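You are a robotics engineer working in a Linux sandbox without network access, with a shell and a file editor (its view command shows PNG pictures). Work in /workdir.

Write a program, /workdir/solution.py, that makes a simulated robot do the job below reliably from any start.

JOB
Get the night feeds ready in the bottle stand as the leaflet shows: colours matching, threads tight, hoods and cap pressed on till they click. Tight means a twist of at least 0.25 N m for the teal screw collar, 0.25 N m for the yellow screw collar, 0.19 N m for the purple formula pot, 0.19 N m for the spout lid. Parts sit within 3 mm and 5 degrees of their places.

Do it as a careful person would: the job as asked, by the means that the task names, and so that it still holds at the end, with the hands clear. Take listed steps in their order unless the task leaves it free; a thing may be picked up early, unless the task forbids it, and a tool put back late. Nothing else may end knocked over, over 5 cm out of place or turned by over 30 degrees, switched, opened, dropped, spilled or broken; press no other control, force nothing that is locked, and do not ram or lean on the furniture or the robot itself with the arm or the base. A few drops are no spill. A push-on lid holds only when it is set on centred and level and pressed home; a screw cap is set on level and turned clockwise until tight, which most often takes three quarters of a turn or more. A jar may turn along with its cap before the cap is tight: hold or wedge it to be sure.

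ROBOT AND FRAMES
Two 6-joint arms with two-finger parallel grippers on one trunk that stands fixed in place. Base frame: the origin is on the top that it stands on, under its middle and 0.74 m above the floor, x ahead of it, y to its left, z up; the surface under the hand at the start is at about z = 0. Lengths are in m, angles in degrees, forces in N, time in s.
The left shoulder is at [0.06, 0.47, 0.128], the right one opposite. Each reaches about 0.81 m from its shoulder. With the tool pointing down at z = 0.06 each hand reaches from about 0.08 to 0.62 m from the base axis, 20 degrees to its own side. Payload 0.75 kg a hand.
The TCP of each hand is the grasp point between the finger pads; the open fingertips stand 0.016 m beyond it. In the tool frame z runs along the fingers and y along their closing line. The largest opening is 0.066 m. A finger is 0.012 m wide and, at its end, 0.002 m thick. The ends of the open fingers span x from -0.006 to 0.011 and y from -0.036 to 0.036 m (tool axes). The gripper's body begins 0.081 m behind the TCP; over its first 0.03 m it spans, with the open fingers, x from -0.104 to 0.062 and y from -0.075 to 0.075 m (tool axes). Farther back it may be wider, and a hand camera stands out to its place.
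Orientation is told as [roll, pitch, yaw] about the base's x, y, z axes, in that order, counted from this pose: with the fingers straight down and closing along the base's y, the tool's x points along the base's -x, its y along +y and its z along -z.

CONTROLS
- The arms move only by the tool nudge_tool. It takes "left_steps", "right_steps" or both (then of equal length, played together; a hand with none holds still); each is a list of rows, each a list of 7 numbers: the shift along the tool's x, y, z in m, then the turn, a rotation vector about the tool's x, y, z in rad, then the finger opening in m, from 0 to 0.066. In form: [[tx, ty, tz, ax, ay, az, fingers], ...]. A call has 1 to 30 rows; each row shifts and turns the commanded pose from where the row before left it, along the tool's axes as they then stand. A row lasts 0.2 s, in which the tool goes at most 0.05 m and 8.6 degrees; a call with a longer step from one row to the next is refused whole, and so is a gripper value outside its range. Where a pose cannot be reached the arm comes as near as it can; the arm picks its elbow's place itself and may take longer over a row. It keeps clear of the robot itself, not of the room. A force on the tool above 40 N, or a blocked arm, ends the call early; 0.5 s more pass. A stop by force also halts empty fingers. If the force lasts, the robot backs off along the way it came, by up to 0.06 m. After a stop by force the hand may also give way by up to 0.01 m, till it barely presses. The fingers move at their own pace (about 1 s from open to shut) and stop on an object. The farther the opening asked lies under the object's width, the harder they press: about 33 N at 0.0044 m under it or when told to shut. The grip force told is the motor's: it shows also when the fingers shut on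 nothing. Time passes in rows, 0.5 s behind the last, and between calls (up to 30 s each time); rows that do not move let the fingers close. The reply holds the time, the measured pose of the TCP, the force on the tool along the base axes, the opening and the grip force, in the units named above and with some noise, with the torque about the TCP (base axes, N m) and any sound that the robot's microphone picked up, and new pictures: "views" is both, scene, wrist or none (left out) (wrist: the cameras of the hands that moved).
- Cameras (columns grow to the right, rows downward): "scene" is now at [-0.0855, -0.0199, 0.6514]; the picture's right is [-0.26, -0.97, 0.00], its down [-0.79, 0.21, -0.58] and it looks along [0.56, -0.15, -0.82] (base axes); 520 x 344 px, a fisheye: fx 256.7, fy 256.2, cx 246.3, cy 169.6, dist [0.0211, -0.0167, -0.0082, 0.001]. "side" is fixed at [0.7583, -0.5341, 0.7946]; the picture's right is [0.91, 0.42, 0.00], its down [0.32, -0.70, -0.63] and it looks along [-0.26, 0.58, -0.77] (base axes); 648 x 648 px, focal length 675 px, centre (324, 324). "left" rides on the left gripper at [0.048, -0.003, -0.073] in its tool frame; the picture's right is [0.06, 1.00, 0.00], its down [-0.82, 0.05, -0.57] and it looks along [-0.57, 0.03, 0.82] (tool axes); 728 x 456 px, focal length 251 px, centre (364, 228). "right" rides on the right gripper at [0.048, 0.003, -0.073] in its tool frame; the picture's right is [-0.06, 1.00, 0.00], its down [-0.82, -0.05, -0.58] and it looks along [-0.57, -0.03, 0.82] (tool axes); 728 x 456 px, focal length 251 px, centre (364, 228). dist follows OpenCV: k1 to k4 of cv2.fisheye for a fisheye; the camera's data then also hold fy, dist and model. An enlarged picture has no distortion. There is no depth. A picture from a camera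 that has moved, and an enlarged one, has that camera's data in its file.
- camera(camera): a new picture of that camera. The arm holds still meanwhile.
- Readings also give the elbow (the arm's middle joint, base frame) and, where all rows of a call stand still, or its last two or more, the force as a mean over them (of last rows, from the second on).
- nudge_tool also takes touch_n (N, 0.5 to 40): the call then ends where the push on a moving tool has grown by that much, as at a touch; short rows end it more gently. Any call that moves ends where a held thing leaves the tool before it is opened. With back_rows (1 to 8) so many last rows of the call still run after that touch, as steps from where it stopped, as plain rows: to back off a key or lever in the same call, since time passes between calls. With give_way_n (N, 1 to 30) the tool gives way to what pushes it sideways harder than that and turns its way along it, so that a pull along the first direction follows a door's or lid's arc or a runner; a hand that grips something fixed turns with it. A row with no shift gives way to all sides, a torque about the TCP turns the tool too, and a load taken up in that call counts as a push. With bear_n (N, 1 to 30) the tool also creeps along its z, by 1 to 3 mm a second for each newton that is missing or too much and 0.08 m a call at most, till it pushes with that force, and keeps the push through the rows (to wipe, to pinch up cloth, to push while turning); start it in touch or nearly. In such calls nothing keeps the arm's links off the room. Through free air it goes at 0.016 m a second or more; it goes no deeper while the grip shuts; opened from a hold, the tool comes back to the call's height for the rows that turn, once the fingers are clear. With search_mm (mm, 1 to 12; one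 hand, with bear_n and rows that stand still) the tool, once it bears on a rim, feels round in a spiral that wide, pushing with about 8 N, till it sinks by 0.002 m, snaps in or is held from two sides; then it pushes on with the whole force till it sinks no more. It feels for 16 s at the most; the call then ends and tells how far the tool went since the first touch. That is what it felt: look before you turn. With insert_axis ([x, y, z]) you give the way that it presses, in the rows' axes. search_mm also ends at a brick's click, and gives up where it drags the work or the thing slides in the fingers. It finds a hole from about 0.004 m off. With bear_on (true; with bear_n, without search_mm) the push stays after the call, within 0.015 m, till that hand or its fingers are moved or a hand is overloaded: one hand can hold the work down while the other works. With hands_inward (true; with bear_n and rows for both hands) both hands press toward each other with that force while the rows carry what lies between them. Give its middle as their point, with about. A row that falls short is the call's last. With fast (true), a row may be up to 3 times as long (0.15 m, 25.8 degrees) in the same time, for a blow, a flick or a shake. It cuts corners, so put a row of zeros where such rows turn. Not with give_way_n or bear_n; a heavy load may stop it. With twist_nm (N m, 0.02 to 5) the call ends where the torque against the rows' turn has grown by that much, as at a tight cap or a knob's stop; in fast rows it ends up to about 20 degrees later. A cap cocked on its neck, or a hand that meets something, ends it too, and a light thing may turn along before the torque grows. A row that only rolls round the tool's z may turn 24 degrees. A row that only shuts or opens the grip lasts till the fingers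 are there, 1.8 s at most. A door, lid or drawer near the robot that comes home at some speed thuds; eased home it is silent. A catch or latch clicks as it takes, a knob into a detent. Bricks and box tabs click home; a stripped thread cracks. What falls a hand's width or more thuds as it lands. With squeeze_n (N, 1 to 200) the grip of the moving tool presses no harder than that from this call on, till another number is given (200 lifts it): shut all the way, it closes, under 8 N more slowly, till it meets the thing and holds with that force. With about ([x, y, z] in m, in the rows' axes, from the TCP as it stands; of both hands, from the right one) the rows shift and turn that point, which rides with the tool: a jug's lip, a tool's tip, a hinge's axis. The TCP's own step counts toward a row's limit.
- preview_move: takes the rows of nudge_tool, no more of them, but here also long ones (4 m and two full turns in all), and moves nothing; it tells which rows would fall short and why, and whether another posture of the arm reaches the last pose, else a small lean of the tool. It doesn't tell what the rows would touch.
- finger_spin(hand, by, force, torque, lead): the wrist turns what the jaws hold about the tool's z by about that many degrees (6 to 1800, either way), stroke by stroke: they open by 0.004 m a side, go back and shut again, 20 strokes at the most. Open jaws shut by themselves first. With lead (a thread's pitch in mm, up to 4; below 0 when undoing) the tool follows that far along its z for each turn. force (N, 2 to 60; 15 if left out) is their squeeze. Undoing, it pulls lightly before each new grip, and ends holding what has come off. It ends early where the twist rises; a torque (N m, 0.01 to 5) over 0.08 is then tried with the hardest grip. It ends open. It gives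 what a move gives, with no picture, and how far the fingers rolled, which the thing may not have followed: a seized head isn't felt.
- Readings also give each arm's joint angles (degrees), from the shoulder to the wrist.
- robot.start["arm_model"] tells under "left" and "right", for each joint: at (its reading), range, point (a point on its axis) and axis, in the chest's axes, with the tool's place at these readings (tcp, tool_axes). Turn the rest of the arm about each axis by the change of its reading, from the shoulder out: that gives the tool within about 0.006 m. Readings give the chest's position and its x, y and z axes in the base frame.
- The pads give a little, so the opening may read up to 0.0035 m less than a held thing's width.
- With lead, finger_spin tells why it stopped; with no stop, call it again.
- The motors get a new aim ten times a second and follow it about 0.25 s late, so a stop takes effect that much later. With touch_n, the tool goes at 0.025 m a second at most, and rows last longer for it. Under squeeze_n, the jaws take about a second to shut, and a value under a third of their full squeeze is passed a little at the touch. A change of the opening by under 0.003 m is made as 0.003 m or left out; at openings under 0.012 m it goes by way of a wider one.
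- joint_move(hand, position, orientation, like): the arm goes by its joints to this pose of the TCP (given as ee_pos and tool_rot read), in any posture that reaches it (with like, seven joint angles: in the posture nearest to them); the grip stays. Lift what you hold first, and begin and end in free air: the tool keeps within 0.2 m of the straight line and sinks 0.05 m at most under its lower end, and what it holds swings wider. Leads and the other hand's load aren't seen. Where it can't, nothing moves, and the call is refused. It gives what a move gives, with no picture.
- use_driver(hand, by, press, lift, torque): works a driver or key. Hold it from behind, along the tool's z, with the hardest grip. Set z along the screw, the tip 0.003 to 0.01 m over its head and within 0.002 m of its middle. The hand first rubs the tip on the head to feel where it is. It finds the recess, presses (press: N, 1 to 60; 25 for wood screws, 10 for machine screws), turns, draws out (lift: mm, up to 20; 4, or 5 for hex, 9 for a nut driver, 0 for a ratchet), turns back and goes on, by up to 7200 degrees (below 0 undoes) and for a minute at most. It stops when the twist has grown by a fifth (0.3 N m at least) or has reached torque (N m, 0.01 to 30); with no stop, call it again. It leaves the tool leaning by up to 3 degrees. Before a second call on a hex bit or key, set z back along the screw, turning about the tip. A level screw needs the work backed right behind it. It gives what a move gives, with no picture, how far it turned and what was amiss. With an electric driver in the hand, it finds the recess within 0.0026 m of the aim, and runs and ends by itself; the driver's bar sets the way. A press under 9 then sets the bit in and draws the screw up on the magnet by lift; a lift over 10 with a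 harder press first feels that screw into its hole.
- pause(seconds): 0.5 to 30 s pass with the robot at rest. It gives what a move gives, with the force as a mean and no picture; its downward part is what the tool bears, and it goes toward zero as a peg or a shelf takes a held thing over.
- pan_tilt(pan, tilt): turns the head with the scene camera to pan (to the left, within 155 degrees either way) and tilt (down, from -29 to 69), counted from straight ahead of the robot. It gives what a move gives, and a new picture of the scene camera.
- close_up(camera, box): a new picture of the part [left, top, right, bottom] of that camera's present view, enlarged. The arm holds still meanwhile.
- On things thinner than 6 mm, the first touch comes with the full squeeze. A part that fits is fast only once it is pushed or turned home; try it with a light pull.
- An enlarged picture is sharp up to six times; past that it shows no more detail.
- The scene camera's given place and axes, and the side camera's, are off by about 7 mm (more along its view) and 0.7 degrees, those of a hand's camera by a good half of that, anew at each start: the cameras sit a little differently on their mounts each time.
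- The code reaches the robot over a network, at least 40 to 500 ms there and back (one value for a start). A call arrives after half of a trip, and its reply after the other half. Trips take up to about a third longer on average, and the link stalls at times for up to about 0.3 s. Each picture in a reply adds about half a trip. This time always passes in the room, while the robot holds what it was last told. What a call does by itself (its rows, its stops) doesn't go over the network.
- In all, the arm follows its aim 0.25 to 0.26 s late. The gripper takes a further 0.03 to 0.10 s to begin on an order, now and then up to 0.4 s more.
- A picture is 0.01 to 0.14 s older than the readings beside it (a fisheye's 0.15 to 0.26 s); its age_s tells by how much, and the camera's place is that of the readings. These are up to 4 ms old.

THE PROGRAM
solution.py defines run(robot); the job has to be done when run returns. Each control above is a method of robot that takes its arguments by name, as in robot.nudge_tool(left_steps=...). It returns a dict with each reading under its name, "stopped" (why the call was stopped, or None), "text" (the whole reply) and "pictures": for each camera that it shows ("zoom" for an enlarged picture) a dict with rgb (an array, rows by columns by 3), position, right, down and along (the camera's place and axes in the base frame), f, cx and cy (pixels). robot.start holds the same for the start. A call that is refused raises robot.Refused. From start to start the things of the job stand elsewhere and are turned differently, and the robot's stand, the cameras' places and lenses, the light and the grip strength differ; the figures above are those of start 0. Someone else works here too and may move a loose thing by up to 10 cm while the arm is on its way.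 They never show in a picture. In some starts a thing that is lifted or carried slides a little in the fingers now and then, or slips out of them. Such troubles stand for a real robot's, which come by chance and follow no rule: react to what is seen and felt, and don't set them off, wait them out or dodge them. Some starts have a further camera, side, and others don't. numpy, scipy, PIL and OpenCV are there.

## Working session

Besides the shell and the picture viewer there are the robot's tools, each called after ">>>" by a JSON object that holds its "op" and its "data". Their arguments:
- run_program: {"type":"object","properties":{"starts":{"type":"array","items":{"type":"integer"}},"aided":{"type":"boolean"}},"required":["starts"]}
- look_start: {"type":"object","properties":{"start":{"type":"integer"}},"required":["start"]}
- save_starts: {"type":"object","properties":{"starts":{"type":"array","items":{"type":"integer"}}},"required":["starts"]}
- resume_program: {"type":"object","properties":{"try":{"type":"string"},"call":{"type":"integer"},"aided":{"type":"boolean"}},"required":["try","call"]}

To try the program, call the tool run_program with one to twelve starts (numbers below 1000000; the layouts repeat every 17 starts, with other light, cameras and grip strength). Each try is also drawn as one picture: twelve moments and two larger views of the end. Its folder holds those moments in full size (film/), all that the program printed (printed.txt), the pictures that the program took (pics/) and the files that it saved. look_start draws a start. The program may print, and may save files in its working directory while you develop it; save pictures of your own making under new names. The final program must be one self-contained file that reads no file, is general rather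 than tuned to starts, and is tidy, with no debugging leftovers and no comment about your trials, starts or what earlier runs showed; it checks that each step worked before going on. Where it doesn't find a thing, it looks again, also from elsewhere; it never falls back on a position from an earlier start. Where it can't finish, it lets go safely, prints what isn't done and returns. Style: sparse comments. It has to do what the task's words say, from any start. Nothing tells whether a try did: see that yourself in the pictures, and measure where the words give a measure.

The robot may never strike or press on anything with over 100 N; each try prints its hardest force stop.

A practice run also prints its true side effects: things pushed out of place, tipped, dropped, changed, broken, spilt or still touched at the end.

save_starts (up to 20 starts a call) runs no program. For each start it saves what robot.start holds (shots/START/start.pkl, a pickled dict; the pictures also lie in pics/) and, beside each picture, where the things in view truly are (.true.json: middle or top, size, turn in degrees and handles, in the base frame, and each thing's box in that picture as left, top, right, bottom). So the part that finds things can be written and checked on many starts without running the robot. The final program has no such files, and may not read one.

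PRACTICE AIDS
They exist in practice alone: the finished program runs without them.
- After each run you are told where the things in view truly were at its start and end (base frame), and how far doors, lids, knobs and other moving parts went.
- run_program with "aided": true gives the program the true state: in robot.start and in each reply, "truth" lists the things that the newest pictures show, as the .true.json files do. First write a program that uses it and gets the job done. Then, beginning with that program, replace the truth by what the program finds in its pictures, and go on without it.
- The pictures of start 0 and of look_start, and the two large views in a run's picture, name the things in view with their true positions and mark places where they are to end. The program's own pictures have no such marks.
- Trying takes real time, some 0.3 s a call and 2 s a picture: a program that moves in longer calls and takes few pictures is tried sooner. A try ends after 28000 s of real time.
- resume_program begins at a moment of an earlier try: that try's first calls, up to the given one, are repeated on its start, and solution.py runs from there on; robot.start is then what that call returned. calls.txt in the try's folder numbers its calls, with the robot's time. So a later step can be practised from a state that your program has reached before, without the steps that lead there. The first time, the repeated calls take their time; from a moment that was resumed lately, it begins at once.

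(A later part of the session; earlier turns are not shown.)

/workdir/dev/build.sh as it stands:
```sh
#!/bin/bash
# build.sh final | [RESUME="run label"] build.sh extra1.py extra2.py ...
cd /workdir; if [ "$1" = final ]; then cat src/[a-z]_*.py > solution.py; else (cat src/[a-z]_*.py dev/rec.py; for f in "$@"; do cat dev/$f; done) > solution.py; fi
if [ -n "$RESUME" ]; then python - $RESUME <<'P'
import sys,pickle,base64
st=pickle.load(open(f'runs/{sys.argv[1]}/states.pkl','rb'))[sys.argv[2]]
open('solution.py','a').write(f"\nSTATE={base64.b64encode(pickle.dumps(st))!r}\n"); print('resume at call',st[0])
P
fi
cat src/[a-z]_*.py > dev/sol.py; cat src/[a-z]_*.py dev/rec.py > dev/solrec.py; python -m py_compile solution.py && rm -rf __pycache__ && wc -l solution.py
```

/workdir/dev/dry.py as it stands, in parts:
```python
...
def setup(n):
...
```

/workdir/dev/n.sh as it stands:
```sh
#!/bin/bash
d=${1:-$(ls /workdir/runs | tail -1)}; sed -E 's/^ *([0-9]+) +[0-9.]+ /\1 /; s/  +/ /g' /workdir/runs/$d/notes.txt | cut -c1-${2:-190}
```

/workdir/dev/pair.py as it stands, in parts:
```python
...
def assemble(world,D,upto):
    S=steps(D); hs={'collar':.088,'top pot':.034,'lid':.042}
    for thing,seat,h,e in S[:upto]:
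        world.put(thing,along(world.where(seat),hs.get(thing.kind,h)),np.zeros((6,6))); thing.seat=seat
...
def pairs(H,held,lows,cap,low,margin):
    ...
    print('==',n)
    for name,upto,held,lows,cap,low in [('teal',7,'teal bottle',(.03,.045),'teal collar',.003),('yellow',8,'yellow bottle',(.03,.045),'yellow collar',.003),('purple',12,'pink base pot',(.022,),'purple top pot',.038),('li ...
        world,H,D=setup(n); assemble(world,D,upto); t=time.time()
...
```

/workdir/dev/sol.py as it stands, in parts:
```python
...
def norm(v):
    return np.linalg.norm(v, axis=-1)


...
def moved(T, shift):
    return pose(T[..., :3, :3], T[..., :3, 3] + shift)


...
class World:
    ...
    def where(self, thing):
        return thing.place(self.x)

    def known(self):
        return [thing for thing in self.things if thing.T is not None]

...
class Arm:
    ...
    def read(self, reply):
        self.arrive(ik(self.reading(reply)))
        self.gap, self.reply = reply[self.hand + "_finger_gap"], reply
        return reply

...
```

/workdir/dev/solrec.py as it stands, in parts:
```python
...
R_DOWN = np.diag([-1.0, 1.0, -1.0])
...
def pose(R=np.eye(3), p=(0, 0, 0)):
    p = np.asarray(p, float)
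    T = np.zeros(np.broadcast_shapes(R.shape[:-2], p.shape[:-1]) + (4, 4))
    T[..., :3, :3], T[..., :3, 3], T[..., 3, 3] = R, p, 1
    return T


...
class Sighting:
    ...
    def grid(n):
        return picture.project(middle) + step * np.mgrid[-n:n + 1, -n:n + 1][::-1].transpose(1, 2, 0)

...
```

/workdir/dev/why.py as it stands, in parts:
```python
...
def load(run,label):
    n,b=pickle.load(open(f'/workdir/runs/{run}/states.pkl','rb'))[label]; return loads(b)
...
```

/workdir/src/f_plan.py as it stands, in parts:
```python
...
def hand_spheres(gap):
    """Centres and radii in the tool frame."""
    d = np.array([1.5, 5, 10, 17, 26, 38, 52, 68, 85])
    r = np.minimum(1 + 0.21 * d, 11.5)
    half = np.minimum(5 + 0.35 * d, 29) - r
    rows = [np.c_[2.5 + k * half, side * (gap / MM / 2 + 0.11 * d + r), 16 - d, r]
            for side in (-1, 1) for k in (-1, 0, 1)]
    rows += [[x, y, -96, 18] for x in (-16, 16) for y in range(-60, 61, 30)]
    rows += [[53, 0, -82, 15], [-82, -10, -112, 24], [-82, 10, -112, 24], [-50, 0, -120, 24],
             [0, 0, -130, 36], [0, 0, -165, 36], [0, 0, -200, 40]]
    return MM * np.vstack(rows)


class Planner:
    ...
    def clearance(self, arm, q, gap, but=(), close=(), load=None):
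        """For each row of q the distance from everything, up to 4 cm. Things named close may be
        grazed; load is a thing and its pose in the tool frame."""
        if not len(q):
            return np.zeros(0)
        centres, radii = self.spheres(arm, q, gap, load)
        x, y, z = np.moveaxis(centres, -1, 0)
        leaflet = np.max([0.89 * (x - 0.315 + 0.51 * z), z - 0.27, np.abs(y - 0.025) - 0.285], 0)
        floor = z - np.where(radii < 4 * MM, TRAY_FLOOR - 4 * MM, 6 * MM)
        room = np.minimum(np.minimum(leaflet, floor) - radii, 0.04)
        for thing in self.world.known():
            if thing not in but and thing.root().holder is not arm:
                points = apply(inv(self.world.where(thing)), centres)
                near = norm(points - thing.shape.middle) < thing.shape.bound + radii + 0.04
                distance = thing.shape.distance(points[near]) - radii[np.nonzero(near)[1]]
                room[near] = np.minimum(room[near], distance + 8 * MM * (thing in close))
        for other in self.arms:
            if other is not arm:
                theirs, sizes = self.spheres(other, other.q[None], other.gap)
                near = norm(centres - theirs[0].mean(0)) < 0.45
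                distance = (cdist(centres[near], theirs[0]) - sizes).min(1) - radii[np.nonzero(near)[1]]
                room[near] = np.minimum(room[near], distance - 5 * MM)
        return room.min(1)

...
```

```bash
cd /workdir && dev/n.sh 021_start0; ls runs/021_start0/pics
```

```text
2 0 [14.2 0.7 104.5 -21.5 7.3 44.6]
4 45 [14.2 0.7 104.5 -21.5 7.3 -0.4]
6 90 [14.2 0.7 104.5 -21.5 7.3 -45.4]
8 135 [14.2 0.7 104.5 -21.5 7.3 -90.4]
10 180 [14.2 0.7 104.5 -21.5 7.3 -135.4]
13 grip 0.02 {} 0.0202 0.1
000_left.json
000_left.png
000_right.json
000_right.png
000_scene.json
000_scene.png
000_side.json
000_side.png
005_zoom.json
005_zoom.png
007_zoom.json
007_zoom.png
009_zoom.json
009_zoom.png
012_zoom.json
012_zoom.png
014_zoom.json
014_zoom.png
016_zoom.json
016_zoom.png
```

```bash
cd /workdir/dev && cat > hm.py <<'E'
from solrec import *
from plot import grid
import sys
L=[l for l in pickle.load(open('/workdir/runs/021_start0/log.pkl','rb')) if 'refused' not in l[3]]
ims=[]; last=None; shots=[]
for l in L:
    if 'right_ee_pos' in l[3]: last=l[3]
    if l[1]=='close_up': shots.append((last,l[3]['pictures']['zoom']))
def draw(sel,model=True):
  ims=[]
  for r,p in [shots[i] for i in sel]:
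    im=cv2.imdecode(p['rgb'],1)[...,::-1]; im=(255*(im/255)**.55).astype(np.uint8).copy(); print(im.shape,p['f'])
    T=pose(Rotation.from_euler('xyz',r['right_tool_rot'],degrees=True).as_matrix()@R_DOWN,r['right_ee_pos']); C=np.array([p['right'],p['down'],p['along']]).T
    ims.append(im)
  grid(ims,2,'m.png')
if __name__=='__main__': draw([0,2,4,5])
E
python hm.py
```

```text
(648, 648, 3) 1286.6
(648, 648, 3) 1286.6
(648, 648, 3) 1286.6
(648, 648, 3) 1286.6
```

View /workdir/dev/m.png

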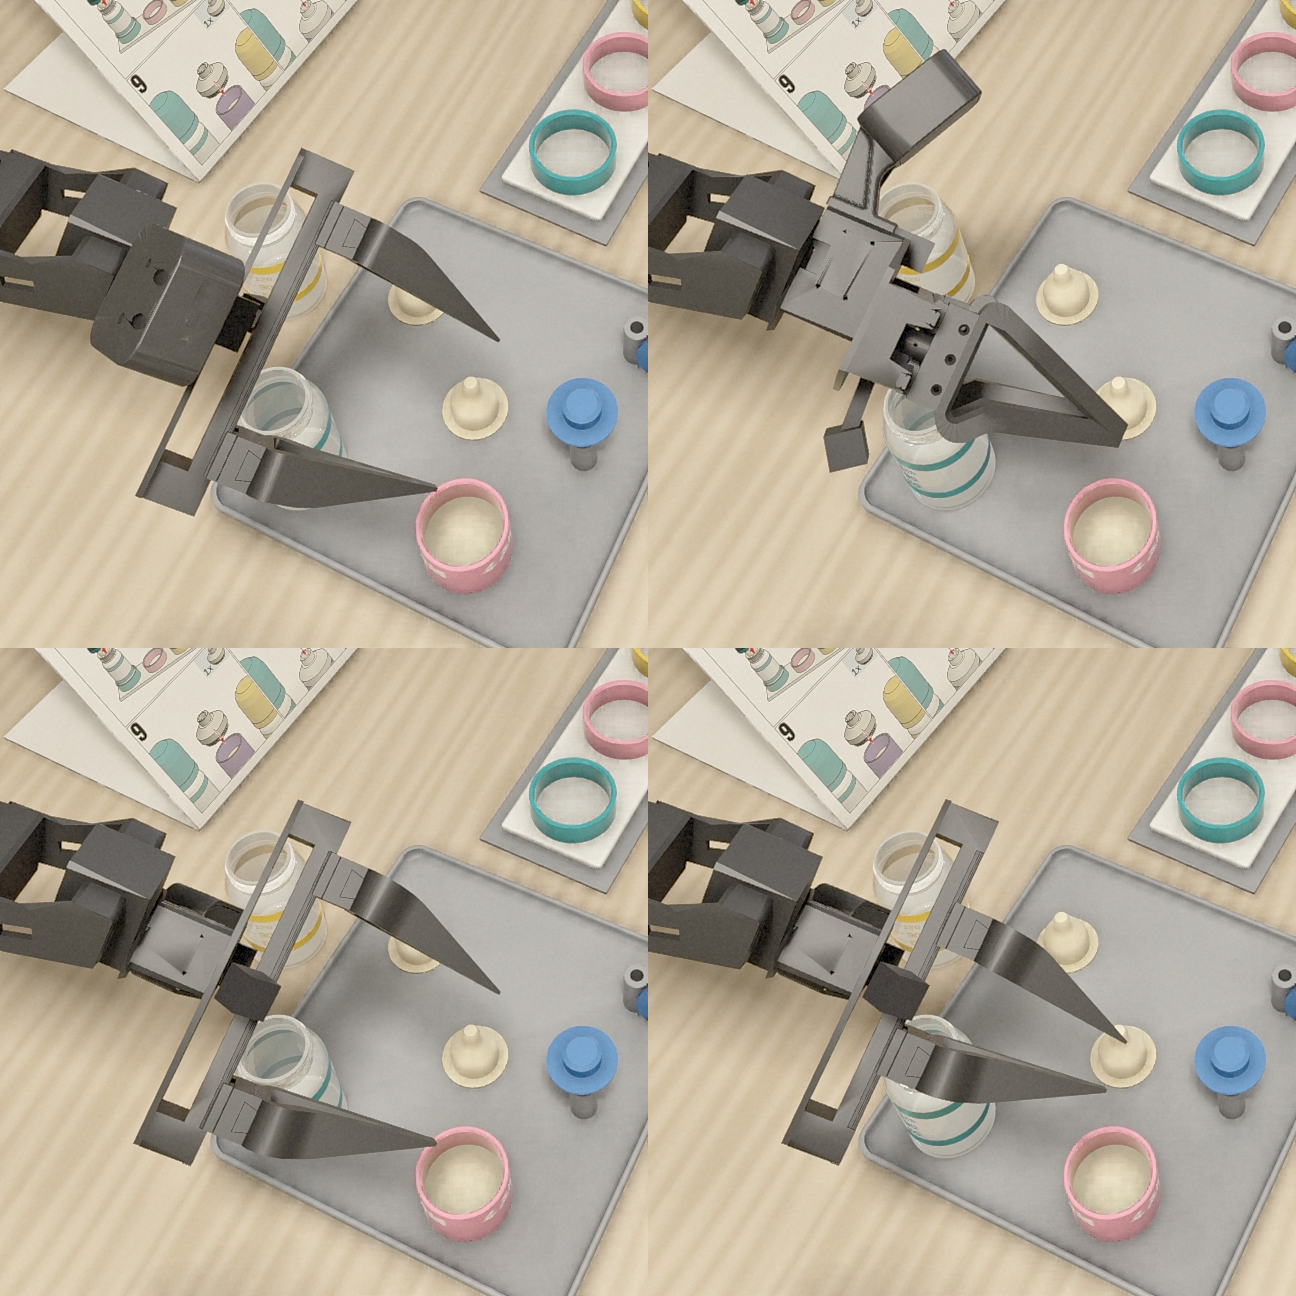

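```bash
cd /workdir && python - <<'E'
p='src/f_plan.py'; s=open(p).read()
s=s.replace('''    rows += [[x, y, -96, 18] for x in (-16, 16) for y in range(-60, 61, 30)]
    rows += [[53, 0, -82, 15], [-82, -10, -112, 24], [-82, 10, -112, 24], [-50, 0, -120, 24],
             [0, 0, -130, 36], [0, 0, -165, 36], [0, 0, -200, 40]]''','''    rows += [[x, y, -92, 16] for x in (-8, 8) for y in range(-62, 63, 31)]
    rows += [[x, y, z, 17] for x, z in ((-91, -100), (-72, -112)) for y in (-9, 9)]
    rows += [[53, 0, -82, 13], [32, 0, -92, 12], [-45, 0, -120, 22],
             [-7, 0, -122, 33], [0, 0, -160, 34], [0, 0, -200, 38]]''')
s=s.replace("0.89 * (x - 0.315 + 0.51 * z)","0.89 * (x - 0.293 - 0.11 * np.abs(y) + 0.51 * z)")
open(p,'w').write(s)
E
dev/build.sh final >/dev/null; cd dev; cat > pair2.py <<'E'
from pair import *
n=int(sys.argv[1])
for name,upto,held,lows,cap,low in [('teal',7,'teal bottle',(.03,.05),'teal collar',.003),('yellow',8,'yellow bottle',(.03,.05),'yellow collar',.003),('purple',12,'pink base pot',(.022,),'purple top pot',.034),('lid/pink',13,'pink base pot',(.022,),'white lid',.009)]:
    print(name)
    for spot in [(.38,-.04),(.41,-.04),(.38,.03),(.41,.03),(.38,.1),(.41,.1)]:
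        world,H,D=setup(n); assemble(world,D,upto); b=D[held]; T=world.where(b); shift=np.r_[spot,0]-T[:3,3]
        for t in world.known():
            if t.kind!='ring' and norm((t.T-T)[:2,3])<.01: t.T=moved(t.T,shift)
        b.seat=None
        print(' ',spot,*[x.replace('np.int64','') for x in pairs(H,D[held],lows,D[cap],low,.004)])
E
python pair2.py 0
```

```text
teal
  (0.38, -0.04) r alone ((170), 35, 0) pair ((165), 7, 'hold l70 low50 az250 turn 40 az[  0. 355.]') l alone ((70), 45, 0) pair ((70), 20, 'hold r60 low30 az90 turn 45 az[260. 330.]')
  (0.41, -0.04) r alone ((165), 30, 0) pair ((145), 5, 'hold l60 low30 az255 turn 45 az[  0. 145.]') l alone ((55), 60, 1) pair ((55), 20, 'hold r60 low30 az85 turn 60F az[235. 290.]')
  (0.38, 0.03) r alone ((85), 40, 0) pair ((85), 19, 'hold l70 low50 az270 turn 40 az[ 20. 105.]') l alone ((150), 40, 0) pair ((150), 14, 'hold r70 low50 az115 turn 40 az[  0. 355.]')
  (0.41, 0.03) r alone ((75), 40, 0) pair ((75), 6, 'hold l70 low50 az275 turn 40 az[ 20. 120.]') l alone ((145), 35, 0) pair ((145), 17, 'hold r70 low50 az110 turn 35 az[  0. 355.]')
  (0.38, 0.1) r alone ((5), 60, 1) pair ((5), 20, 'hold l60 low30 az270 turn 60F az[80. 85.]') l alone ((330), 5, 1) pair (-5,)
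  (0.41, 0.1) r alone ((0), 55, 1) pair ((0), 14, 'hold l70 low50 az275 turn 55F az[70. 70.]') l alone ((325), 5, 0) pair (-5,)
yellow
  (0.38, -0.04) r alone ((170), 35, 0) pair ((165), 8, 'hold l70 low50 az255 turn 40 az[  0. 355.]') l alone ((70), 45, 0) pair ((70), 20, 'hold r60 low30 az90 turn 45 az[260. 330.]')
  (0.41, -0.04) r alone ((135), 30, 0) pair ((120), 5, 'hold l70 low50 az250 turn 30 az[  0. 140.]') l alone ((55), 45, 0) pair ((55), 19, 'hold r60 low30 az85 turn 45 az[245. 325.]')
  (0.38, 0.03) r alone ((85), 40, 0) pair ((85), 20, 'hold l60 low30 az240 turn 40 az[ 20. 105.]') l alone ((150), 40, 0) pair ((145), 6, 'hold r70 low50 az90 turn 40 az[210. 355.]')
  (0.41, 0.03) r alone ((75), 40, 0) pair ((75), 19, 'hold l70 low50 az260 turn 40 az[ 20. 120.]') l alone ((145), 35, 0) pair ((110), 11, 'hold r60 low30 az75 turn 45 az[220. 330.]')
  (0.38, 0.1) r alone ((5), 60, 1) pair ((5), 20, 'hold l60 low30 az265 turn 60F az[80. 85.]') l alone ((330), 5, 1) pair (-5,)
  (0.41, 0.1) r alone ((0), 55, 1) pair ((0), 16, 'hold l50 low30 az240 turn 55F az[70. 70.]') l alone ((325), 5, 0) pair (-5,)
purple
  (0.38, -0.04) r alone ((140), 25, 0) pair ((105), 5, 'hold l60 low22 az255 turn 25 az[ 20. 125.]') l alone ((50), 45, 0) pair ((50), 12, 'hold r60 low22 az90 turn 45 az[260. 310.]')
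  (0.41, -0.04) r alone ((95), 35, 0) pair ((30), 4, 'hold l50F low22 az260 turn 40F az[65. 95.]') l alone ((50), 45, 0) pair ((50), 6, 'hold r60 low22 az100 turn 45 az[270. 320.]')
  (0.38, 0.03) r alone ((65), 35, 0) pair ((65), 9, 'hold l60 low22 az260 turn 35 az[ 35. 100.]') l alone ((145), 35, 0) pair ((100), 7, 'hold r60 low22 az80 turn 40 az[210. 310.]')
  (0.41, 0.03) r alone ((45), 40, 0) pair ((30), 5, 'hold l60 low22 az275 turn 40 az[ 45. 120.]') l alone ((140), 35, 0) pair ((90), 7, 'hold r60 low22 az75 turn 35 az[215. 305.]')
  (0.38, 0.1) r alone None pair (-5,) l alone ((325), 5, 0) pair (-5,)
  (0.41, 0.1) r alone None pair (-5,) l alone ((195), 0, 1) pair (-5,)
lid/pink
  (0.38, -0.04) r alone ((145), 30, 0) pair ((105), 5, 'hold l60 low22 az255 turn 40 az[ 10. 115.]') l alone ((65), 45, 0) pair ((65), 16, 'hold r50 low22 az100 turn 45 az[260. 325.]')
  (0.41, -0.04) r alone ((105), 40, 0) pair ((65), 4, 'hold l50F low22 az260 turn 40 az[30. 95.]') l alone ((55), 45, 0) pair ((55), 12, 'hold r60 low22 az90 turn 45 az[270. 325.]')
  (0.38, 0.03) r alone ((80), 40, 0) pair ((80), 12, 'hold l60 low22 az270 turn 40 az[ 25. 105.]') l alone ((150), 35, 0) pair ((120), 8, 'hold r50 low22 az90 turn 35 az[210. 330.]')
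  (0.41, 0.03) r alone ((55), 40, 0) pair ((50), 5, 'hold l60 low22 az275 turn 45 az[30. 80.]') l alone ((140), 35, 0) pair ((100), 7, 'hold r60 low22 az75 turn 35 az[215. 315.]')
  (0.38, 0.1) r alone ((0), 60, 1) pair ((0), 16, 'hold l50 low22 az275 turn 60F az[80. 80.]') l alone ((330), 5, 1) pair (-5,)
  (0.41, 0.1) r alone None pair (-5,) l alone ((325), 0, 1) pair (-5,)
```

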